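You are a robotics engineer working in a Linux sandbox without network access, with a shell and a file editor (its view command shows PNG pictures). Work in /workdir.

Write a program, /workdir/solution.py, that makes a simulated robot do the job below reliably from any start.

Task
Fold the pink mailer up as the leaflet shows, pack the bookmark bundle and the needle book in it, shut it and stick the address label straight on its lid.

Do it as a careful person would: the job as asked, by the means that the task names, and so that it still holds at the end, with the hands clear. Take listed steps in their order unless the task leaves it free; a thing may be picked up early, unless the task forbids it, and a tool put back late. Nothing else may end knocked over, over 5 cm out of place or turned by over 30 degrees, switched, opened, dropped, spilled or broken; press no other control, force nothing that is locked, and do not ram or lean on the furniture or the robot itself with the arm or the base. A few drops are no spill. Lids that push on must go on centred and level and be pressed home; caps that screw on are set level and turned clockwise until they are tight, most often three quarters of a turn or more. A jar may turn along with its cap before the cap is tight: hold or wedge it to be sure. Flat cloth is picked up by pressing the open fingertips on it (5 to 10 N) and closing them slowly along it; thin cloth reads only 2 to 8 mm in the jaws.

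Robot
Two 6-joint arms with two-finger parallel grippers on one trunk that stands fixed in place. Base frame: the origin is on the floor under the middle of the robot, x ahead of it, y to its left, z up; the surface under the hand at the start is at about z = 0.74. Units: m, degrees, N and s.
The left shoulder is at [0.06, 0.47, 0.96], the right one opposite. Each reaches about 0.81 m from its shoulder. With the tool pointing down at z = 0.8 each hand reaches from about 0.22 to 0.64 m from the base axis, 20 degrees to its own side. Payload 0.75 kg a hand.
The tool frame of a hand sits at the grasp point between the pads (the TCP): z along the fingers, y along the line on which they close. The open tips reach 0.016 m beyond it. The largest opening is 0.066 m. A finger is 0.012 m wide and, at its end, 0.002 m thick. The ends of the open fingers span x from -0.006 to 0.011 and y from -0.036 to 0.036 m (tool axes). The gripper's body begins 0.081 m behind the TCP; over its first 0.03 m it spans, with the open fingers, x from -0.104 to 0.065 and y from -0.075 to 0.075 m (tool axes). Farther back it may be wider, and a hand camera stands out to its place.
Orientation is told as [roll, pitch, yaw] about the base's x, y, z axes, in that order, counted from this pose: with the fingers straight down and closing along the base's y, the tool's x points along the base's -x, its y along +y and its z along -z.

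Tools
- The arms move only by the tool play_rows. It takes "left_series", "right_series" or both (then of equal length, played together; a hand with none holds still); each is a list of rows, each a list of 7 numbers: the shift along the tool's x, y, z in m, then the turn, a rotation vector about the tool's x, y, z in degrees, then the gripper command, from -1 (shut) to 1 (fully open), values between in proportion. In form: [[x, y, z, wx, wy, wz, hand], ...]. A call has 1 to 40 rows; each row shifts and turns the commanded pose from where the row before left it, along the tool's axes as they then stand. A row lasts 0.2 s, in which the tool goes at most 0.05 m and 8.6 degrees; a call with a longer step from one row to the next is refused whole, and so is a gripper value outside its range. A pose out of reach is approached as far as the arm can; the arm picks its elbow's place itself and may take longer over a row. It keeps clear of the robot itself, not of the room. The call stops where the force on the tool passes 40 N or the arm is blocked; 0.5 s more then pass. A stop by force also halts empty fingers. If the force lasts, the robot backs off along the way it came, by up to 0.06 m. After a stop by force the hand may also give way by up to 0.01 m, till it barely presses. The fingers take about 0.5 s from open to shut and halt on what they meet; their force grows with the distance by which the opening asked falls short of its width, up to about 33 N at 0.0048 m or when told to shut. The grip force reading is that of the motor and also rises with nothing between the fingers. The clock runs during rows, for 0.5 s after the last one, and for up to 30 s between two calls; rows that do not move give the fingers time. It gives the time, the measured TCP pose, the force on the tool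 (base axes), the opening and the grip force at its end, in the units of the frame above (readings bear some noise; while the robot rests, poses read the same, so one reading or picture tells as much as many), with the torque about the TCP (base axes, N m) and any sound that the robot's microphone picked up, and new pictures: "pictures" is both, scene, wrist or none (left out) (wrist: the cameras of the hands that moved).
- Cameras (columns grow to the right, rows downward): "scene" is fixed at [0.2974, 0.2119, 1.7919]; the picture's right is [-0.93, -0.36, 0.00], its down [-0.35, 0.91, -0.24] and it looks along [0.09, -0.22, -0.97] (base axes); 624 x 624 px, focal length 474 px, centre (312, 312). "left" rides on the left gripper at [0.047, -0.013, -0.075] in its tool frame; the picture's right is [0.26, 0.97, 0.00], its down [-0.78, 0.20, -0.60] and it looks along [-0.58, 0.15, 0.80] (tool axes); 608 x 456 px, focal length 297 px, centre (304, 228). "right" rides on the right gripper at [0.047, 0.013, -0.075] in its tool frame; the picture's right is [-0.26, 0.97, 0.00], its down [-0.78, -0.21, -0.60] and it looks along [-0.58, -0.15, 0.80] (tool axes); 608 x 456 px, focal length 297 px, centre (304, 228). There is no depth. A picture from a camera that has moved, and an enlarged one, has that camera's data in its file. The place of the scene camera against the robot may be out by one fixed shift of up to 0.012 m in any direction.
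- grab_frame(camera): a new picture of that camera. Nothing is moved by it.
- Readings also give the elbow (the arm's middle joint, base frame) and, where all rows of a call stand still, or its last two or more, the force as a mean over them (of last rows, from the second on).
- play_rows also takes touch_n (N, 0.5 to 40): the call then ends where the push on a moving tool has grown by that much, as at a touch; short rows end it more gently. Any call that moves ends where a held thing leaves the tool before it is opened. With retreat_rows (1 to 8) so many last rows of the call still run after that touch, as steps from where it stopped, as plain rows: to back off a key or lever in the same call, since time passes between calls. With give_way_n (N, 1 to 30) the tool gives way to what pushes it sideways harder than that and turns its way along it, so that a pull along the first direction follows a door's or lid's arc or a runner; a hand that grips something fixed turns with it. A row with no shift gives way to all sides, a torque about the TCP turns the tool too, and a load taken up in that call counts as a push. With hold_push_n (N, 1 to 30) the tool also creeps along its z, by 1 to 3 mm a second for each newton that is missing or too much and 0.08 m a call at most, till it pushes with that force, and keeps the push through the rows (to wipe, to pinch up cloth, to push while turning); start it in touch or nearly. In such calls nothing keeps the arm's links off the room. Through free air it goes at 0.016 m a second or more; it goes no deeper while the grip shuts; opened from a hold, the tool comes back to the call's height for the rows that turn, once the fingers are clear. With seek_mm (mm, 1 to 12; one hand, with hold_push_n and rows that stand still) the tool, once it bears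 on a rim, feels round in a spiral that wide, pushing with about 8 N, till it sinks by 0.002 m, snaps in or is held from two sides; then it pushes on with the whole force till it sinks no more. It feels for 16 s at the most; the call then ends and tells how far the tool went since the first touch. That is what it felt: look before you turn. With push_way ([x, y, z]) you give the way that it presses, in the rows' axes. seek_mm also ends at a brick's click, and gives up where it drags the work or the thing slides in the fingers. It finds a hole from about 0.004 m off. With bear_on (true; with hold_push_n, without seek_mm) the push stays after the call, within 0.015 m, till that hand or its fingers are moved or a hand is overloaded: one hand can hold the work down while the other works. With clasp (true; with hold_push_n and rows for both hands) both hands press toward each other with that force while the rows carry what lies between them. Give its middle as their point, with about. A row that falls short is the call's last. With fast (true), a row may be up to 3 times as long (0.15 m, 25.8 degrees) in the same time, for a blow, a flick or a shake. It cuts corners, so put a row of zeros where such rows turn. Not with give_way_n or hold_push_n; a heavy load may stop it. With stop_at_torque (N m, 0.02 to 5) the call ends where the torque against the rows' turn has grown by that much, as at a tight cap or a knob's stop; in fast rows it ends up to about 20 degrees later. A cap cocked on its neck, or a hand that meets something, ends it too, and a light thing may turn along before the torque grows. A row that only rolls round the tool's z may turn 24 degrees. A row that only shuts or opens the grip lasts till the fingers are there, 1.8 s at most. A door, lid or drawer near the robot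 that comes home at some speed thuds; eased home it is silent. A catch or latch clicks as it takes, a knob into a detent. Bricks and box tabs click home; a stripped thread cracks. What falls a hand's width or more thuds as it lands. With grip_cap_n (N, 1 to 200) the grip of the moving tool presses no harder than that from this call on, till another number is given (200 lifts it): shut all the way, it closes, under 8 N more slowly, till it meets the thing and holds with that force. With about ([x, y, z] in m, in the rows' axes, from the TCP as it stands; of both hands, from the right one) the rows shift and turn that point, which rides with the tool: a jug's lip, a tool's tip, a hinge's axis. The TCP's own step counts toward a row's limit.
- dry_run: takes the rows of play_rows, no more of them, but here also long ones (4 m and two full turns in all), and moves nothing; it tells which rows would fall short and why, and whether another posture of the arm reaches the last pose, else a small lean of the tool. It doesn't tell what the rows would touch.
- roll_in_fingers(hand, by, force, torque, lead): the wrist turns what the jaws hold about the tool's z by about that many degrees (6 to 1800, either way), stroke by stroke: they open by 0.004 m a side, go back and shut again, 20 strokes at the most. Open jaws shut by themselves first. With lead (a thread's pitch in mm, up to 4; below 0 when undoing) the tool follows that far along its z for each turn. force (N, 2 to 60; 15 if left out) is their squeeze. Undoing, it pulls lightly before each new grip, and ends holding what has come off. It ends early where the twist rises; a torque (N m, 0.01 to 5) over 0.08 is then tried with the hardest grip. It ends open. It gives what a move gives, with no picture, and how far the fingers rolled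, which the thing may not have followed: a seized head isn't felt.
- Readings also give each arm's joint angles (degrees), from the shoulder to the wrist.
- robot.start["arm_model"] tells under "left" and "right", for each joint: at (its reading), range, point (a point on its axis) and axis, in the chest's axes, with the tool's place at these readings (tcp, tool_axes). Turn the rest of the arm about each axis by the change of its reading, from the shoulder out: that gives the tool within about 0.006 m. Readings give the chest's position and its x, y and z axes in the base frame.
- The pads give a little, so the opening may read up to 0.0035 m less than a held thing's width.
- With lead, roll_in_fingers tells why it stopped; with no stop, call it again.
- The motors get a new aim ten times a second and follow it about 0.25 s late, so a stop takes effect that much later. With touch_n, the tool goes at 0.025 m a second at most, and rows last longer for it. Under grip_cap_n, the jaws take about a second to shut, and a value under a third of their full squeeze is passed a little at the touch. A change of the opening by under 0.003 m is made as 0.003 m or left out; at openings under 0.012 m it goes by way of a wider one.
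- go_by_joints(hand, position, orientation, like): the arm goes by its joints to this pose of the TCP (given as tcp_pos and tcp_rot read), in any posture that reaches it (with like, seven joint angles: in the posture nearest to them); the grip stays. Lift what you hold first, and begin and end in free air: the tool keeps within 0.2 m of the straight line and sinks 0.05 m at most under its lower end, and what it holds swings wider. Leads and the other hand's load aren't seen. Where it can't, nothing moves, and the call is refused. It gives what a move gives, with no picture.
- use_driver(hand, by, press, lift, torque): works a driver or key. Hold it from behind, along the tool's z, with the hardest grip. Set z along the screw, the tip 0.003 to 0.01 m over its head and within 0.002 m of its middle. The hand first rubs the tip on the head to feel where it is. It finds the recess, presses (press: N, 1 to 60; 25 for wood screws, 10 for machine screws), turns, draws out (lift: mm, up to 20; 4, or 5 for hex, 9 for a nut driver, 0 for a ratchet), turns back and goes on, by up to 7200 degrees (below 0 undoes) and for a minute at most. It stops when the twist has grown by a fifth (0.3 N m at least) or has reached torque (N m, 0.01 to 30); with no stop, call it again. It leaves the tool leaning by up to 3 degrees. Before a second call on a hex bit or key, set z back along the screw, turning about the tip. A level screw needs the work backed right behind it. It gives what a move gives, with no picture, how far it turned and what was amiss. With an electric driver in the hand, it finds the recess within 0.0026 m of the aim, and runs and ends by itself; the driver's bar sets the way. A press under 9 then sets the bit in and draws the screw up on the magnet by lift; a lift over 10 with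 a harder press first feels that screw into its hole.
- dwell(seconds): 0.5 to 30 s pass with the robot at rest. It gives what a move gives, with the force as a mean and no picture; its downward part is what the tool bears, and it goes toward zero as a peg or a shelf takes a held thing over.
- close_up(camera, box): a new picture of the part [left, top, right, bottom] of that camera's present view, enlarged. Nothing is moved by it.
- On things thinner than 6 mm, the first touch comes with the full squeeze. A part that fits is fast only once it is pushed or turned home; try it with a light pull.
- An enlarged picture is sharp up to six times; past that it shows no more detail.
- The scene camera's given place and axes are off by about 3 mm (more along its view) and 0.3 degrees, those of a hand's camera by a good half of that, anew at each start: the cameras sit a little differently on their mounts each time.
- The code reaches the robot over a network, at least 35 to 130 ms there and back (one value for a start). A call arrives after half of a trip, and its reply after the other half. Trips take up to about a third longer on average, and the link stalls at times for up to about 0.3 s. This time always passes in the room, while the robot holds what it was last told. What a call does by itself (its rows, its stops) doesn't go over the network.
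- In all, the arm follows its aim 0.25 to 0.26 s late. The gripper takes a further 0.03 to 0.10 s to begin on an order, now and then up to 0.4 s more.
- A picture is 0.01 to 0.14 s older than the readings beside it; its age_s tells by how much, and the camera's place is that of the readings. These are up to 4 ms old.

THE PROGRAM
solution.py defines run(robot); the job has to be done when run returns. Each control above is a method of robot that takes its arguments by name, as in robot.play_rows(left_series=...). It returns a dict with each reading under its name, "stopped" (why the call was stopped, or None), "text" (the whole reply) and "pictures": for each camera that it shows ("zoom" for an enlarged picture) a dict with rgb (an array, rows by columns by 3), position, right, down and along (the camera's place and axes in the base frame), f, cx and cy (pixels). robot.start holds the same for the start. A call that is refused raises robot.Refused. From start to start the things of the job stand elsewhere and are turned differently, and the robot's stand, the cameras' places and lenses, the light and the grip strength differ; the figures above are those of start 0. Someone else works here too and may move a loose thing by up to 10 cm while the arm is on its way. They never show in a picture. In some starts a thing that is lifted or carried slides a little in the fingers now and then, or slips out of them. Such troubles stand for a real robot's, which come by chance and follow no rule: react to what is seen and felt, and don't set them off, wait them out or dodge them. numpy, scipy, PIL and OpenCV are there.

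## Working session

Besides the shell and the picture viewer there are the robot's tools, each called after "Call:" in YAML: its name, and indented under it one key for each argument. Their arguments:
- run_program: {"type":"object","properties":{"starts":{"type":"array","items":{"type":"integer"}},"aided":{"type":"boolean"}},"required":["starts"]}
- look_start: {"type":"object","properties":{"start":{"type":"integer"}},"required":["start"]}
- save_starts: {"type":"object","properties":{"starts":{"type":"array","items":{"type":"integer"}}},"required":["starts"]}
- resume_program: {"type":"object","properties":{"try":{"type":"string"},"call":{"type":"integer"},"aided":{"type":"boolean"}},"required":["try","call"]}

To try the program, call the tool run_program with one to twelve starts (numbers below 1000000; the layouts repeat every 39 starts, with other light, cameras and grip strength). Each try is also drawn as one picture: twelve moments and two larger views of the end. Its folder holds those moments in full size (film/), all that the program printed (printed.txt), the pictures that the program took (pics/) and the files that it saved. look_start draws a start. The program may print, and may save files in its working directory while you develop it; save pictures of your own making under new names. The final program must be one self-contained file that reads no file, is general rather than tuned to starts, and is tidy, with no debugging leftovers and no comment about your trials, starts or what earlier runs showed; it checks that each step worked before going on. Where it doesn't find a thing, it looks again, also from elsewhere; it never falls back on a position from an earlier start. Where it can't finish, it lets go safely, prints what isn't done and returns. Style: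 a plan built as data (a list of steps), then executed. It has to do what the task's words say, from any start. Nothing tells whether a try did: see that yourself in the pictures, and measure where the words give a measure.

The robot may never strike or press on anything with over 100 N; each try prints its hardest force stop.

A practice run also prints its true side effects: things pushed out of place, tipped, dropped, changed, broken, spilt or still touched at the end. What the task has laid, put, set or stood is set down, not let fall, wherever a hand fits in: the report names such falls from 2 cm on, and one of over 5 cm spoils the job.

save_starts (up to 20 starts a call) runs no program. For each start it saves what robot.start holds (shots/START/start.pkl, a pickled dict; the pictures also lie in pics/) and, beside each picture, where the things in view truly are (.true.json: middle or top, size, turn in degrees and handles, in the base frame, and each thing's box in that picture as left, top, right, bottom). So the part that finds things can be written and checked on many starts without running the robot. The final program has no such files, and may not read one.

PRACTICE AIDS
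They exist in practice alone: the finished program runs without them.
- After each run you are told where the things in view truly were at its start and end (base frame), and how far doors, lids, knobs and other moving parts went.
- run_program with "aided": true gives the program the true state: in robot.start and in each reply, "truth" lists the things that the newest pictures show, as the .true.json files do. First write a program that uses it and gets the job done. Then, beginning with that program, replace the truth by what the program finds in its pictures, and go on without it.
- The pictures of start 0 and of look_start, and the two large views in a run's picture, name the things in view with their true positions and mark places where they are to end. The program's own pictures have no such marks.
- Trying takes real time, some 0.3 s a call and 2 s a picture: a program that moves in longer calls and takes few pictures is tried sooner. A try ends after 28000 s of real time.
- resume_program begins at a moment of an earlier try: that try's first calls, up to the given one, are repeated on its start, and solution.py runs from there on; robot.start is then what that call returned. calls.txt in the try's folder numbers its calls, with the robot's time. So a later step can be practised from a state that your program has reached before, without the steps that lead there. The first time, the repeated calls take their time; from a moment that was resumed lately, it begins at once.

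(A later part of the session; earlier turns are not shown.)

```bash
cd /workdir; cat src/f_hold.py; cat src/i_plan.py dev/hook.py
```

```text
## Holding and moving the mailer
# Hand poses are written for the right hand in the mailer's frame; sg = -1 mirrors them for the left one.
def posed(frame,sg,point,along,closing,camera,offset=0):
    mirror=np.array([sg,1,1]); return frame@hand(mirror*point,mirror*along,mirror*closing,mirror*camera,offset)
def stand(M,sg,point,tilt,azimuth,roll):
    """Shut fingers on a point, leaning toward azimuth (0: their own side, 90: the lid)."""
    along=lean(tilt,azimuth); top=-lean(90-tilt,azimuth+180)
    camera=cosd(roll)*top+sind(roll)*np.array([-sind(azimuth),cosd(azimuth),0]); T=posed(M,sg,np.array(point,float),along,np.cross(along,camera),camera)
    return up(T,np.abs(T[2,:2])@[5.8,2.2])
def wall_grip(M,sg):
    """Fingers astride the side wall that is nearest, from above."""
    return posed(M,sg,np.array([87.4,-6,20]),lean(28,-90)-.05*EX,EX,EY)
def approach(rig,h,poses,width,*angles,then=()):
    """Takes a hand to the first of the poses that it is to go through, and looks at the mailer once more."""
    let_go(rig,h); start=poses[0].pose if isinstance(poses[0],To) else poses[0]
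    travel(rig,h,start,ease(rig,h,poses)[1],width,then); rig.settle(h); look(rig,*angles)
def pinch(rig,h,thickness,what,*way,slack=2.5,**how):
    """Shuts the fingers and checks that they hold something this thick."""
    arm=rig.arm[h]; arm.held_width=thickness; rig.move(h,*way,Grip(0,5),**how)
    dev('pinch',what,round(arm.opening,1))
    if abs(arm.opening-thickness)>slack: raise Trouble(f'the fingers missed the {what}')
def unpinch(rig,h,width,*then,**how):
    rig.arm[h].held_width=0; rig.move(h,Push(0),Grip(width),*then,grip_cap_n=200,**how)
def hold_floor(rig,h,spot,force=25,onward=()):
    """One hand pins the mailer to the table."""
    arm=rig.arm[h]
    if arm.holds==spot: return
    T=stand(rig.mailer,SIDE[h],*spot); approach(rig,h,[up(T,40),T,*onward],0,then=[up(T,12)])
    T=stand(rig.mailer,SIDE[h],*spot); rig.move(h,up(T,6),T,Push(force),speed=20); arm.holds=spot; dev('hold',h,force=h)
    if arm.lag()[2]<-8: raise Trouble(f'the {h} hand did not get down on the mailer')
def hold_wall(rig,h):
    """One hand takes the mailer by a side wall."""
    arm=rig.arm[h]
    if arm.holds=='wall': return
    park(rig,OTHER[h]); T=wall_grip(rig.mailer,SIDE[h]); approach(rig,h,[back(T,62),T],30)
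    T=wall_grip(rig.mailer,SIDE[h]); rig.move(h,back(T,45),T); arm.holds='wall'; pinch(rig,h,9.6,'side wall')
def let_go(rig,h):
    arm=rig.arm[h]; holds,arm.holds=arm.holds,None
    if holds=='wall': unpinch(rig,h,28,back(arm.goal(),62))
    elif holds: rig.move(h,Push(0),back(arm.goal(),25),speed=100)
def park(rig,h):
    let_go(rig,h); T=stand(on_table(300,0,-90),SIDE[h],(400,0,170),5,30,90)
    if apart(T,rig.arm[h].goal())[0]>5: travel(rig,h,T,1)
def drag(rig,hands,goal):
    """Slides the mailer over the mat with these hands, which pull against the friction of their own push."""
    start=rig.mailer; length,angle=apart(start,goal); shares=np.linspace(0,1,int(max(length/10,angle/3))+4)[1:]; states={h:[] for h in hands}
    for h in hands:
        arm=rig.arm[h]; grip=inv(start)@arm.goal(); q=arm.q_wanted; way=((goal-start)@grip)[:3,3]; pull=-.45*arm.force[2]*way/(np.linalg.norm(way)+3)
        for t in shares:
            q=arm.solve(between(start,goal,t)@grip,q); states[h].append((q,arm.width,arm.force+pull))
    rig.mailer=goal; rig.play(states,wait=2)
    for h in hands: dev('dragged',h,force=h)
def best_spot(rig,h,spots,folds,goal=None):
    """A spot for shut fingers that keeps the hand clear of the card with these folds, and that it can take to goal."""
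    card=at(rig.mailer,card_points(folds)); raised=cKDTree(np.vstack([card[card[:,2]>TABLE+12],[0,0,0]]))
    def rate(spot):
        T=stand(rig.mailer,SIDE[h],*spot); end=T if goal is None else stand(goal,SIDE[h],*spot)
        return min(ease(rig,h,[up(T,40),T,end],width=0)[0],ease(rig,h,[T],raised,width=0)[0])
    rating,spot=first_good(spots,rate); dev('spot',h,round(rating),spot); dev('tight spot',h,round(rating),spot,when=rating<8)
    return spot
SLIDE_SPOTS=[((x,y,3),tilt,azimuth,roll) for x,y in((170,0),(120,0),(110,75),(105,160)) for tilt in(15,30,42) for azimuth in(0,45,-45,80) for roll in(0,90,-90,180)]
def slide(rig,goal):
    """Both hands press on the flat sides of the blank and slide it to goal."""
    for h in HANDS: park(rig,h)
    for h in HANDS: spot=best_spot(rig,h,SLIDE_SPOTS,rig.folds,goal); hold_floor(rig,h,spot,14,[stand(goal,SIDE[h],*spot)])
    drag(rig,HANDS,goal)
    for h in HANDS: let_go(rig,h)
def make_room(rig,work,holder=None):
    """Moves the mailer, if need be, to where there is room for the work: by the holder's wall, if that stands."""
    look(rig)
    for _ in range(2):
        rating,goal=place_for(rig,work+([(holder,[wall_grip(np.eye(4),SIDE[holder])])] if holder else []))
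        dev('place',round(rating),goal[:2,3],round(yaw_of(goal)),when=goal is not rig.mailer); dev('tight place',round(rating),when=rating<9)
        if goal is rig.mailer: return
        if holder: hold_wall(rig,holder); rig.move(holder,Push(1)); drag(rig,[holder],goal); rig.move(holder,Push(22))
        else: slide(rig,goal)
        look(rig,slack=4); length,angle=apart(goal,rig.mailer)
        if length<8 and angle<3: return
def pin(rig,h,spot,work,force=25):
    """Makes room for the work and has this hand pin the mailer's base."""
    if rig.arm[h].holds!=spot: make_room(rig,[*work,(h,[stand(np.eye(4),SIDE[h],*spot)])]); park(rig,OTHER[h]); hold_floor(rig,h,spot,force); look(rig)
SIDE_SPOT=((55,-4,3),32,-5,-140)
def steady(rig,h,*works):
    """Makes room for these runs of poses of one hand, and has the other one hold the mailer."""
    holder=OTHER[h]; work=[(h,poses) for poses in works]
    if rig.folds[LETTER[holder]+'outer']<80: return pin(rig,holder,SIDE_SPOT,work)
    make_room(rig,work,holder); hold_wall(rig,holder)
    if rig.arm[holder].force[2]>-20: rig.move(holder,Push(22)); look(rig)
def withdraw(rig):
    """After a mishap, takes the hands out of the mailer: first the working one, then the one that holds it."""
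    for h in sorted(HANDS,key=lambda h:rig.arm[h].holds is not None):
        arm=rig.arm[h]
        try:
            if arm.holds: let_go(rig,h)
            elif arm.carries and arm.carries.name in ITEMS: put_back(rig,h)
            elif not arm.carries and room_test(rig,h)(arm.q,arm.opening)<15:
                arm.resync(); unpinch(rig,h,max(arm.opening,min(arm.opening+25,40)),back(arm.goal(),60))
        except Trouble as trouble: print(f'While drawing back: {trouble}.')
## The job
Step=namedtuple('Step','name do check arguments',defaults=((),))
def side_steps(h):
    return [Step(f'fold the {h} front ear in',fold_ear,ear_is_in,(h,'front')),Step(f'fold the {h} back ear in',fold_ear,ear_is_in,(h,'back')),
            Step(f'raise the {h} side',raise_side,side_is_raised,(h,)),Step(f'roll the {h} side in and lock it',roll_side,side_is_locked,(h,))]
PLAN=[Step('find the things',survey,is_surveyed),Step('raise the back wall',raise_back,lambda rig:wall_is_raised(rig,'back')),Step('stand the back wall up',stand_back,lambda rig:wall_stands(rig,'back')),
 Step('raise the front wall',raise_front,lambda rig:wall_is_raised(rig,'front')),Step('stand the front wall up',stand_front,lambda rig:wall_stands(rig,'front')),
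 *side_steps('left'),*side_steps('right'),Step('bend the tuck flap',fold_tuck,tuck_is_bent),
 Step('fold the right wing in',fold_wing,wing_is_in,('right',)),Step('fold the left wing in',fold_wing,wing_is_in,('left',)),Step('set the mailer out for packing',set_out,is_set_out),
 Step('pack the bookmark bundle',pack,is_packed,('bookmark bundle',)),Step('pack the needle book',pack,is_packed,('needle book',)),Step('shut the lid',shut,is_shut),
 Step('peel the label off its feeder',peel_label,label_is_held),Step('lay the label on the lid',lay_label,label_is_on),Step('rub the label down',rub_label,label_is_on),Step('take the hands away',stand_clear,is_clear)]
TRIES=4
def attempt(rig,action,*arguments):
    """What the action returns; if it runs into trouble, the hands draw back and that is None."""
    try: return action(rig,*arguments)
    except Trouble as trouble:
        print(f'Trouble: {trouble}.'); dev('TROUBLE',trouble); withdraw(rig)
def carry_out(rig,step):
    """Repeats a step till its check finds it done."""
    for _ in range(TRIES):
        attempt(rig,step.do,*step.arguments)
        if attempt(rig,step.check,*step.arguments): return True
        dev('NOT DONE',step.name)
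    return False
def run(robot):
    rig=Rig(robot)
    for number,step in enumerate(PLAN):
        if not carry_out(rig,step):
            withdraw(rig); attempt(rig,stand_clear); print('Not done: '+'; '.join(later.name for later in PLAN[number:-1])+'.')
            return
        print(f'Done: {step.name}.')
# ---------------------------------------------------------------- dev: logging, truth, recording, resume
import pickle,time,os
FAKE=False; RIG=None; LOG=None
NAMES={'front':'front wall','back':'back wall','lid':'lid','tuck':'tuck flap'}
for s_,n_ in(('R','right'),('L','left')):
    for a_,b_ in(('front ear','front ear'),('back ear','back ear'),('outer','outer wall'),('top','wall top'),('inner','inner wall'),('wing','lid wing')): NAMES[s_+' '+a_]=n_+' '+b_
_init,_call=Rig.__init__,Rig.call
def _init2(s,robot):
    global RIG; RIG=s; s.n=0; s.t=0; s.truth={}; s.fresh={}; s.step=''; _init(s,robot); s.truth={x['name']:x for x in robot.start.get('truth',[])}
def _call2(s,name,**k):
    s.n+=1; r=_call(s,name,**k); s.t=r.get('time_s',s.t)
    if name in('play_rows','dwell','go_by_joints'): s.fresh={}; s.last=r
    if r.get('pictures'): t={x['name']:x for x in r.get('truth',[])}; s.truth.update(t); s.fresh.update(t)
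    if r.get('stopped'): dev('stop:',r['stopped'][:90])
    for l in r.get('text','').split('\n'):
        if 'heard' in l: dev(l[:80])
        elif l and name in('play_rows','go_by_joints','dwell') and not l.startswith(('left_','right_','chest','time_s','stopped','stops so')) and 'joints allow' not in l: dev('NOTE',len(k.get('left_series',k.get('right_series',[]))),l[:200])
    return r
Rig.__init__,Rig.call=_init2,_call2
def ab(n): return ''.join(w[0] for w in n.split()).upper() if ' ' in n else n
def get_truth(rig,names):
    for cam in('scene','left','right'):
        if AIDED and not FAKE and not all(n in rig.fresh for n in names): rig.call('grab_frame',camera=cam)
    return rig.fresh if not FAKE else rig.truth
def true_folds(t): return {n:t['pink mailer '+v]['now'] for n,v in NAMES.items() if 'pink mailer '+v in t}
def true_pose(x): return shift(*np.array(x['centre'])*1000)@Rz(x['yaw'])
def true_mailer(t): x=t['pink mailer']; return on_table(x['centre'][0]*1000,x['centre'][1]*1000,x['yaw'])
def diff(A,B): D=inv(A)@B; return '(%.1f,%.1f,%.1f)'%(D[0,3],D[1,3],yaw_of(D))
def dev(*a,when=True,angles=None,force=None):
    global LOG
    if not when: return
    rig=RIG; line=' '.join(map(str,a))
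    if angles and AIDED and VERBOSE and not FAKE:
        names=[angles] if isinstance(angles,str) else angles; f=true_folds(get_truth(rig,['pink mailer '+NAMES[n] for n in names]))
        line+=' '+' '.join(f'{ab(n)}={f[n]:.0f}' for n in names if n in f)
    if force and not FAKE:
        R=rig.mailer[:3,:3].T; line+=' lag%s F%s'%((R@rig.arm[force].lag()).round().astype(int),(R@rig.last[force+'_contact_force']).round().astype(int))
    if FAKE: return rig.robot.note(line)
    LOG=LOG or open('log.txt','w'); LOG.write(f'{rig.n} {rig.t:.0f} {line}\n'); LOG.flush()
def state_of(rig): return dict(rig={n:v for n,v in rig.__dict__.items() if n not in('robot','arm')},arm={h:dict(a.__dict__) for h,a in rig.arm.items()})
def plain(x):
    if isinstance(x,Load): return ('Load',*x)
    return {k:plain(v) for k,v in x.items()} if isinstance(x,dict) else x
def restore(robot,d):
    global RIG
    rig=RIG=Rig.__new__(Rig); rig.__dict__.update(d['rig']); rig.robot=robot; rig.arm={}
    for h in HANDS:
        a=rig.arm[h]=Arm.__new__(Arm); a.__dict__.update(d['arm'][h])
        if a.carries: a.carries=Load(*a.carries[1:])
    return rig
def packed(c): return dict(c,rgb=cv2.imencode('.png',c['rgb'])[1])
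def record(rig,kind,pictures,**k):
    if FAKE: return
    d=state_of(rig); d['rig']=dict(d['rig'],scene=dict(rig.scene,rgb=None),last=None)
    pickle.dump(plain(dict(d,kind=kind,pictures={n:packed(c) for n,c in pictures.items()},**k)),open(f'rec_{rig.n:04d}_{kind}.pkl','wb'))
def run(robot):
    global AIDED
    AIDED='truth' in robot.start; first=0
    if RESUME: rig=restore(robot,pickle.load(open('/workdir/runs/%s/step%02d.pkl'%RESUME,'rb'))); first=RESUME[1]
    else: rig=Rig(robot)
    t0=time.time()
    for number,step in list(enumerate(PLAN))[first:STOP]:
        rig.step=step.name; dev('==',number,step.name)
        if not FAKE: pickle.dump(plain(state_of(rig)),open('step%02d.pkl'%number,'wb'))
        if not carry_out(rig,step): print('FAILED',number,step.name); break
    else:
        if not FAKE: pickle.dump(plain(state_of(rig)),open('step%02d.pkl'%(number+1),'wb'))
    dev('== end')
    if not FAKE: print('calls',rig.n,'sim',round(rig.t),'real',round(time.time()-t0))
```

```bash
cd /workdir; cat src/g_fold.py
```

```text
## Folding
Edge=namedtuple('Edge','point outward span camera grip angle')
WING_EDGE=Edge((129.1,168),EX,56,EY,6,24)
EAR_EDGE=Edge((134.6,-77),EX,53,EY,6,28)
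SIDE_EDGE=Edge((213.3,-22),EX,58,-EY,11,29)
def pry_pose(M,sg,edge,angle,width,side=0):
    """The inner fingertip stands beside a crease; the hand is turned about it by angle and leans sideways by side."""
    out=edge.outward; along=(sind(angle)*out-cosd(angle)*EZ)*cosd(side)+sind(side)*edge.camera
    T=posed(M,sg,np.array([*edge.point,2.6])-edge.span*out,along,cosd(angle)*out+sind(angle)*EZ,edge.camera,-width/2)
    return T@shift(-5.8*np.sign(side),0,0)
def pry_poses(M,sg,edge,side=0):
    down=pry_pose(M,sg,edge,-2,edge.span+8,side); return [up(down,40),down,pry_pose(M,sg,edge,edge.angle,edge.span,side)]
def pry(rig,h,name,edge):
    """Starts a flat flap: one fingertip stands beside its crease, the other takes its cut edge and lifts it."""
    arm=rig.arm[h]; width=min(66,edge.span+9); side=first_good((0,15,25,35),lambda side:ease(rig,h,pry_poses(rig.mailer,SIDE[h],edge,side))[0])[1]
    def place(angle,width): return pry_pose(rig.mailer,SIDE[h],edge,angle,width,side)
    for roll in(-2,-2.7,-1.3):
        approach(rig,h,pry_poses(rig.mailer,SIDE[h],edge,side),width,name,then=[up(place(roll,width),14)])
        if rig.folds[name]>=6: return
        rig.move(h,up(place(roll,width),6),place(roll,width),Push(2.5*edge.grip+4),speed=20); dev('lag',arm.lag().round(1))
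        arm.held_width=edge.span; rig.move(h,To(place(roll,edge.span+1),0),Grip(0,8),grip_cap_n=edge.grip); span=arm.opening; dev('pinch',name,round(span,1))
        if abs(span-edge.span)<7:
            arm.q_wanted=arm.solve(place(roll,span)); rig.folds[name]=edge.angle
            rig.move(h,place(edge.angle,span),turn=15,wait=2); dev('pried',round(arm.opening,1),angles=name); rig.folds[name]=spring_back(edge.angle)
        arm.held_width=0; rig.move(h,Push(1.5*edge.grip)); rig.move(h,To(arm.goal(),66,.8*arm.force),Push(0),up(arm.goal(),30),grip_cap_n=200); look(rig,name,slack=3)
        if rig.folds[name]>=6: return
    raise Trouble(f'the {name} does not come up')
Key=namedtuple('Key','angle x radius depth slope swing width')
def wall_pose(M,sg,wall,key):
    """The pad behind a long wall: its tip at x, radius from the crease and depth into the card."""
    out=EY if wall=='back' else -EY; along=-cosd(key.slope)*(cosd(key.swing)*EX+sind(key.swing)*out)-sind(key.slope)*EZ
    return posed(M@folded(wall,{wall:key.angle}),sg,key.x*EX+(51.5+key.radius)*out+key.depth*EZ,along,EZ,out-.3*EX,-key.width/2)
def wall_keys(*rows): return [Key(*row) for row in rows]
def key_at(keys,angle): return Key(angle,*[np.interp(angle,[key.angle for key in keys],column) for column in list(zip(*keys))[1:]])
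UNDER_WING=wall_keys((0,135,116,2,42,-12,66),(0,118,116,2,42,-12,66))
UNDER_EAR=wall_keys((0,150,26,5,42,-15,66),(1,124,26,4,42,-15,66),(0,105,42,5,44,-15,66))
OVERFOLD={'back':wall_keys((2,68,110,3,36,-10,66),(15,68,100,-3,26,-4,66),(30,72,82,0,12,8,66),(45,72,66,0,4,20,50),(60,72,53,0,0,28,20),(74,72,50,0,0,25,20),(88,72,50,0,-2,25,20),(103,72,50,0,-8,25,24),(119,72,50,0,-16,25,28),(130,72,50,0,-24,20,28),(141,72,50,0,-34,15,28),(150,72,50,0,-44,10,28),(157,72,50,0,-49,5,28),(158,72,50,0,-49,5,28)),
 'front':wall_keys((45,58,52,0,10,22,50),(63,52,52,0,1,30,28),(77,48,52,0,-4,30,28),(91,48,52,0,-8,30,28),(105,48,52,0,-15,30,29),(118,48,52,0,-21,30,30),(131,48,52,0,-27,30,31),(141,48,52,0,-33,30,31),(146,48,52,0,-37,30,31),(146.1,48,52,0,-37,30,31))}
LIFT_BACK=OVERFOLD['back'][:6]
LIFT_SPOTS=[((10,y,3),tilt,azimuth,roll) for y in(-5,12) for tilt in(35,48,18) for azimuth in(-30,-5,-55,15) for roll in(0,-30,30,-70)]
EAR_SPOT=((30,0,3),20,-25,-120)
OVERFOLD_SPOT={'back':((0,-18,3),38,-75,-90),'front':((72,21,3),45,0,100)}
def crease_moment(wall,angle):
    """What it takes to bend a long wall this far for the first time, in N mm."""
    return 14*min(angle,.45*angle+4.4)+np.interp(angle,[122,138,158],[0,200,500] if wall=='back' else [0,0,300])
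def push_wall(rig,h,wall,keys,rest=None,inward=0,across=0):
    """Pushes a long wall through these keys with the force that its crease needs, adding to it where the hand lags."""
    arm=rig.arm[h]; extra=0
    for key in keys:
        R=(rig.mailer@folded(wall,{wall:key.angle}))[:3,:3]; rig.folds[wall]=key.angle
        need=(crease_moment(wall,key.angle) if rest is None else 14*(key.angle-rest))/key.radius
        force=R@[-SIDE[h]*across*need*sind(key.angle)**2,-inward if wall=='back' else inward,need+extra+1e-3]
        rig.move(h,To(wall_pose(rig.mailer,SIDE[h],wall,key),key.width,force),speed=40,turn=15); extra=np.clip(extra+.8*arm.lacking(R[:,2]),-3,7)
        dev('push',key.angle,round(extra,1),force=h)
def way_behind(keys,angle,ear=0):
    """The keys that bring a finger from the side behind a long wall and its ear, which stand at these angles."""
    key=key_at(keys,angle-2)._replace(width=50); high=key._replace(depth=min(0,47*sind(ear))-8,slope=key.slope+6,swing=max(key.swing,32))
    return [high._replace(x=150),high._replace(x=115),key._replace(depth=-5)]
def reach_behind(rig,h,wall,keys):
    """Brings a finger behind a wall that stands partly raised; returns the keys that are still to go."""
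    def way(): return way_behind(keys,rig.folds[wall],rig.folds[LETTER[h]+wall+' ear'])
    approach(rig,h,[wall_pose(rig.mailer,SIDE[h],wall,key) for key in way()+keys[-3:]],50,wall)
    rig.move(h,*[wall_pose(rig.mailer,SIDE[h],wall,key) for key in way()])
    return [key for key in keys if key.angle>rig.folds[wall]+2]
def leave_wall(rig,h,wall,keys,angles,rest,ear):
    """Lets a long wall spring back through these angles, and takes the hand away from it."""
    push_wall(rig,h,wall,[key._replace(width=max(key.width,38)) for key in(key_at(keys,angle) for angle in angles)],rest); rig.folds.update({wall:rest-3,'L '+wall+' ear':ear,'R '+wall+' ear':ear})
    look(rig,slack=3); way=way_behind(keys,rest-3,ear); way[-1]=way[-1]._replace(depth=way[0].depth)
    rig.move(h,*[To(wall_pose(rig.mailer,SIDE[h],wall,key),46,(0,0,0)) for key in way[::-1]])
def overfold(rig,h,wall):
    """Bends a long wall far past upright and keeps it there a while, so that it springs back to upright."""
    keys=reach_behind(rig,h,wall,OVERFOLD[wall]); how=dict(inward=3.5,across=.6*(wall=='front'))
    if wall=='back': push_wall(rig,h,wall,keys,**how); rig.folds['lid']=-30
    else:
        for low,high in((0,120),(120,135),(135,144),(144,180)): push_wall(rig,h,wall,[key for key in keys if low<key.angle<=high],**how); look(rig,slack=3)
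    dev('overfolded',angles=wall); rig.call('dwell',seconds=30); dev('held',angles=wall)
    leave_wall(rig,h,wall,OVERFOLD[wall],(125,91),88,-22)
def ear_pinch(M,sg,wall_angle,ear_angle,swing,width=THICK):
    """The pads lie on the faces of a front ear, close to its crease."""
    ear='LR'[sg>0]+' front ear'; frame=M@folded(ear,{'front':wall_angle,ear:ear_angle})
    return posed(frame,sg,np.array([102,-93.5,0]),-cosd(swing)*EX+sind(swing)*EY,EZ,-EY,-width/2)
LIFT_FRONT=[(0,47,-15),(10,46,-12),(25,42,-3),(45,30,12),(70,18,24),(92,12,28)]
def lift_poses(M,h): return [wall_pose(M,SIDE[h],'back',key) for key in UNDER_WING+LIFT_BACK+way_behind(LIFT_BACK,33)[:1]]
def lift_work(h): return [(h,pry_poses(np.eye(4),SIDE[h],WING_EDGE,22)),(h,lift_poses(np.eye(4),h))]
def raise_back(rig):
    """Starts the back wall by way of a lid wing."""
    look(rig,'back','lid'); h=handier(rig,lift_work); holder=OTHER[h]; wing=LETTER[h]+'wing'; make_room(rig,lift_work(h)); park(rig,holder)
    spot=best_spot(rig,holder,LIFT_SPOTS,{'back':72})
    if rig.folds['back']<8:
        pry(rig,h,wing,WING_EDGE); poses=lift_poses(rig.mailer,h); travel(rig,h,up(poses[0],60),ease(rig,h,poses)[1]); hold_floor(rig,holder,spot,20); look(rig)
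        rig.move(h,up(lift_poses(rig.mailer,h)[0],6),free=True); rig.settle(h); keys=UNDER_WING+LIFT_BACK
    else:
        hold_floor(rig,holder,spot,20); keys=reach_behind(rig,h,'back',LIFT_BACK)
    push_wall(rig,h,'back',keys); dev('lifted',angles=('back','lid')); rig.folds[wing]=10; leave_wall(rig,h,'back',LIFT_BACK,(56,40),36,0)
def back_work(h):
    M=np.eye(4); sg=SIDE[h]; keys=OVERFOLD['back']; keys=way_behind(keys,33)+keys[3:6]+keys[7:-1:2]+way_behind(keys,85,-22)[::-2]
    return [(h,[wall_pose(M,sg,'back',key) for key in keys]),(OTHER[h],[stand(M,-sg,*OVERFOLD_SPOT['back'])]),*front_work()]
def front_work():
    M=np.eye(4); work=[('left',pry_poses(M,-1,EAR_EDGE)),('left',[wall_pose(M,-1,'front',UNDER_EAR[0])]+[ear_pinch(M,-1,*key) for key in LIFT_FRONT]),('left',[wall_pose(M,-1,'front',key) for key in way_behind(OVERFOLD['front'],43)[:1]+OVERFOLD['front'][:-1:3]])]
    return work+[('right',[stand(M,1,*spot)]) for spot in(EAR_SPOT,OVERFOLD_SPOT['front'])]
def stand_back(rig):
    look(rig,'back','lid'); h=handier(rig,back_work); pin(rig,OTHER[h],OVERFOLD_SPOT['back'],back_work(h),27); overfold(rig,h,'back')
def raise_front(rig):
    """Starts the front wall by its left ear."""
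    h='left'; ear='L front ear'; arm=rig.arm[h]; make_room(rig,front_work()); park(rig,'right'); look(rig,'front')
    if rig.folds['front']<7: pry(rig,h,ear,EAR_EDGE)
    keys=[key._replace(angle=max(key.angle,rig.folds['front']-3)) for key in UNDER_EAR]; lift=[key for key in LIFT_FRONT if key[0]>keys[0].angle+3]; start=(keys[0].angle,*LIFT_FRONT[0][1:])
    poses=[wall_pose(rig.mailer,-1,'front',key) for key in keys]+[ear_pinch(rig.mailer,-1,*key) for key in lift]
    travel(rig,h,shift(0,30,60)@poses[0],ease(rig,h,poses)[1],66); hold_floor(rig,'right',EAR_SPOT); look(rig)
    rig.move(h,up(wall_pose(rig.mailer,-1,'front',keys[0]),4),free=True); rig.settle(h)
    rig.folds[ear]=47; rig.move(h,*[wall_pose(rig.mailer,-1,'front',key) for key in keys],ear_pinch(rig.mailer,-1,*start,66),To(ear_pinch(rig.mailer,-1,*start,4),4),speed=40); pinch(rig,h,THICK,'front ear')
    for key in lift:
        rig.folds.update({'front':key[0],ear:key[1]}); normal=(rig.mailer@folded('front',rig.folds))[:3,2]
        rig.move(h,To(ear_pinch(rig.mailer,-1,*key),None,normal*crease_moment('front',key[0])/42),speed=40,turn=15); dev('lift',key[0],round(arm.opening,1),angles='front',force=h)
    rig.folds.update({'front':45,ear:20}); T=ear_pinch(rig.mailer,-1,45,22,16); rig.move(h,To(T,None,(0,0,0))); unpinch(rig,h,26,back(T,55))
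def stand_front(rig):
    hold_floor(rig,'right',OVERFOLD_SPOT['front'],26); overfold(rig,'left','front')
def wall_is_raised(rig,wall):
    look(rig,wall,'lid',slack=3); return rig.folds[wall]>=(26 if wall=='back' else 33)
def wall_stands(rig,wall):
    look(rig,wall,'lid',slack=3); return rig.folds[wall]>=79
# The fingers pass astride a long wall: x of the tips, how far the inner pad is before the card, the opening.
EAR_WAY=[(155,-32,14),(116,-32,14),(120,6,26),(110,26,34),(92,32,38),(76,31,37),(72,34,30),(65,28,24),(61,17,13)]
EAR_WAY_OUT=[(72,40,36),(80,46,43),(92,50,50),(110,46,50),(140,40,50)]
def ear_way(M,sg,wall,angle,keys): return [To(wall_pose(M,sg,wall,Key(angle,x,28,gap-width,0,32,width)),width) for x,gap,width in keys]
def fold_ear(rig,h,wall):
    """Sweeps an ear in with the inner finger and squeezes it toward its wall, so that it springs back to square."""
    ear=LETTER[h]+wall+' ear'; look(rig,'front','back',ear); steady(rig,h,*side_work(rig,h,'ears'))
    def way(keys): return ear_way(rig.mailer,SIDE[h],wall,rig.folds[wall],keys)
    def way_behind_ear(): gap=min(-24,47*sind(rig.folds[ear])-14); return [(x,gap,width) for x,_,width in EAR_WAY[:2]]
    approach(rig,h,way(way_behind_ear()+EAR_WAY[2:]),14,wall,ear)
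    for keys,angle,speed in((way_behind_ear()+EAR_WAY[2:6],100,50),(EAR_WAY[6:8],135,30),(EAR_WAY[8:],160,15)): rig.folds[ear]=angle; rig.move(h,*way(keys),speed=speed)
    rig.call('dwell',seconds=6); dev('squeezed',round(rig.arm[h].opening,1),angles=ear,force=h); rig.folds[ear]=94; rig.move(h,*way(EAR_WAY_OUT),speed=40)
def ear_is_in(rig,h,wall):
    ear=LETTER[h]+wall+' ear'; look(rig,ear); return rig.folds[ear]>80
def side_pose(M,sg,x,z,slope,camera,offset):
    """The fingers point in across a side of the blank and down by slope; the tip of one pad is at x, z."""
    return posed(M,sg,np.array([x,-3*(camera[1]<0),z]),-cosd(slope)*EX-sind(slope)*EZ,sind(slope)*EX-cosd(slope)*EZ,camera,offset)
def hook_way(M,sg,keys): return [side_pose(M,sg,x,z,slope,EY,33) for x,z,slope in keys]
def roll_way(M,sg,keys): return [To(side_pose(M,sg,x,z,slope,-EY,-width/2),width) for x,z,slope,width in keys]
HOOK=[(223,34,57),(223,4,57),(204,4,55),(189,14,46),(177,38,35),(151,69,28),(122,87,28),(92,92,28)]
UNHOOK=[(130,83,28),(165,60,30),(215,62,34)]
ROLL_UP=[(205,68,84,66),(170,76,80,66),(135,90,74,66),(100,88,72,66),(80,84,72,66)]
ROLL_IN=[(67,72,72,62),(61,56,72,52),(53,44,76,54),(62,39,84,42),(70,36,94,33),(73,34,101,29)]
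ROLL_SHUT=[(76,35,100,24),(80,36,94,16),(83,36,89,10),(83,39,86,10)]
ROLL_DOWN=[(83,28,91,10),(83,20,92,10),(83,13,92,10)]
def side_work(rig,h,stage):
    """The runs of poses for a stage of the work on one side; the left side is done in one place."""
    M=np.eye(4); sg=SIDE[h]
    stages={'ears':[[to.pose for to in ear_way(M,sg,wall,min(87,rig.folds[wall]),EAR_WAY[::2])] for wall in('front','back')],'pry':[pry_poses(M,sg,SIDE_EDGE)],
            'hook':[hook_way(M,sg,HOOK[1::2]+UNHOOK[-1:])],'roll':[[to.pose for to in roll_way(M,sg,ROLL_UP[::2]+ROLL_IN[2::3]+ROLL_DOWN[-1:])]]}
    return stages[stage] if h=='right' else sum(stages.values(),[])
def raise_side(rig,h):
    """Gets a finger under a side of the blank and breaks the crease of its outer wall."""
    side=LETTER[h]; sg=SIDE[h]
    steady(rig,h,*side_work(rig,h,'pry')); pry(rig,h,side+'inner',SIDE_EDGE); steady(rig,h,*side_work(rig,h,'hook'))
    way=hook_way(rig.mailer,sg,HOOK); approach(rig,h,way,66,then=[up(way[1],10)])
    way=hook_way(rig.mailer,sg,HOOK); rig.folds.update({side+'outer':84,side+'top':6,side+'inner':16}); rig.move(h,up(way[1],3),*way[1:],speed=50); dev('hooked',angles=side+'outer',force=h)
    rig.folds.update({side+'outer':44,side+'top':4,side+'inner':14}); rig.move(h,*hook_way(rig.mailer,sg,UNHOOK),speed=80)
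def side_is_raised(rig,h):
    side=LETTER[h]; look(rig,side+'outer',side+'inner'); return rig.folds[side+'outer']>30
def roll_side(rig,h):
    """Rolls a side over the ears, squeezes the double wall shut and slides down it till the tab clicks into its slot."""
    side=LETTER[h]; arm=rig.arm[h]; steady(rig,h,*side_work(rig,h,'roll'))
    def way(keys): return roll_way(rig.mailer,SIDE[h],keys)
    approach(rig,h,way(ROLL_UP+ROLL_IN+ROLL_DOWN),66); rig.clicked=False
    rig.folds.update({side+'outer':90,side+'top':10,side+'inner':23}); rig.move(h,*way(ROLL_UP),speed=50)
    rig.folds.update({side+'top':90,side+'inner':45,side+'front ear':90,side+'back ear':90})
    for to in way(ROLL_IN): rig.move(h,to,speed=30,turn=20); dev('roll',angles=(side+'outer',side+'top',side+'inner'),force=h)
    rig.folds[side+'inner']=90; arm.held_width=9.6
    for to in way(ROLL_SHUT):
        rig.move(h,To(to.pose,0),Grip(0),speed=10,turn=10,grip_cap_n=24); dev('shut',round(arm.opening,1),angles=(side+'outer',side+'top',side+'inner'),force=h)
        if arm.opening<10.5: break
    doubled=7<arm.opening<12; above,over,on_top=way([(84,75,90,10),(85.5,69,90,0),(85.5,62,90,0)])
    for to in way(ROLL_DOWN):
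        if rig.clicked or not doubled: break
        rig.move(h,to.pose,speed=15); dev('down',round(arm.opening,1),rig.clicked,angles=(side+'outer',side+'top',side+'inner'),force=h)
    unpinch(rig,h,24,above.pose)
    if doubled: rig.move(h,over,Grip(0,2)); rig.move(h,on_top,Push(30),Grip(0,2),Push(0),up(over.pose,10),speed=15); dev('pressed',rig.clicked,angles=(side+'outer',side+'top',side+'inner'))
    else: rig.folds.update({side+'outer':52,side+'top':55,side+'inner':55})
def side_is_locked(rig,h):
    outer=LETTER[h]+'outer'; look(rig,outer); return rig.folds[outer]>80
def turn_flap(rig,h,name,grip,angle,rest,seconds):
    """Pinches a flap of the lid and turns it by angle; grip gives the hand's pose for each angle of the flap."""
    start=rig.folds[name]; turns=np.linspace(start,angle,5)[1:]
    approach(rig,h,[back(grip(start),55),*map(grip,[start,*turns])],50,'lid',name); start=rig.folds[name]
    rig.move(h,back(grip(start),45),grip(start)); pinch(rig,h,THICK,name)
    for rig.folds[name] in turns: rig.move(h,grip(rig.folds[name]),turn=20)
    rig.call('dwell',seconds=seconds); dev('turned',angles=name); rig.folds[name]=rest
    rig.move(h,grip((angle+rest)/2),grip(rest+2)); unpinch(rig,h,30,back(grip(rest+2),58))
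def tuck_pose(M,folds,angle): return posed(M@folded('tuck',dict(folds,tuck=angle)),1,np.array([52,233.9,THICK/2]),-cosd(25)*EX-sind(25)*EY,EZ,EY)
def fold_tuck(rig):
    look(rig,'lid','tuck'); poses=[tuck_pose(np.eye(4),rig.folds,angle) for angle in(0,60,120)]; steady(rig,'right',[back(poses[0],55),*poses])
    turn_flap(rig,'right','tuck',lambda angle:tuck_pose(rig.mailer,rig.folds,angle),120,66,10)
def tuck_is_bent(rig):
    look(rig,'lid','tuck'); return rig.folds['tuck']>55
def wing_pose(M,sg,folds,angle):
    wing='LR'[sg>0]+' wing'; return posed(M@folded(wing,{**folds,wing:angle}),sg,np.array([99.5,160,THICK/2]),-sind(55)*EX-cosd(55)*EY,EZ,EY)
def lid_way(M,sg,folds,keys):
    """Both pads lie along the lid: x of their tips, how far the front one is before the card, the opening, the push."""
    frame=M@folded('lid',folds)
    return [To(posed(frame,sg,np.array([x,160.5,gap-width]),-cosd(35)*EX-sind(35)*EY,EZ,EY-.3*EX,-width/2),width,-sg*push*M[:3,0]) for x,gap,width,push in keys]
WING_WAY=[(140,28,40,0),(106,28,40,0),(94,36,48,3),(79,38,48,7),(65,35,41,8),(55,28,30,5),(48,18,17,0),(47,15,14,0)]
WING_WAY_OUT=[(56,36,40,0),(70,48,54,0),(84,54,62,0),(102,54,62,0),(140,46,62,0)]
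def fold_wing(rig,h):
    """Turns a wing of the lid in, then squeezes it toward the lid, so that it springs back to a little past square."""
    wing=LETTER[h]+'wing'; sg=SIDE[h]; look(rig,'lid',wing); turns=[wing_pose(np.eye(4),sg,rig.folds,angle) for angle in(0,55,108)]
    steady(rig,h,[back(turns[0],55),*turns],[to.pose for to in lid_way(np.eye(4),sg,rig.folds,WING_WAY[::3])])
    if rig.folds[wing]<45: turn_flap(rig,h,wing,lambda angle:wing_pose(rig.mailer,sg,rig.folds,angle),108,55,3)
    approach(rig,h,lid_way(rig.mailer,sg,rig.folds,WING_WAY),40,'lid')
    for to,rig.folds[wing] in zip(lid_way(rig.mailer,sg,rig.folds,WING_WAY),(55,55,70,90,110,130,150,156)): rig.move(h,to,speed=30)
    rig.call('dwell',seconds=5); dev('squeezed',angles=wing); rig.folds[wing]=96; rig.move(h,*lid_way(rig.mailer,sg,rig.folds,WING_WAY_OUT),speed=40)
def wing_is_in(rig,h):
    wing=LETTER[h]+'wing'; look(rig,'lid',wing); return rig.folds[wing]>88
```

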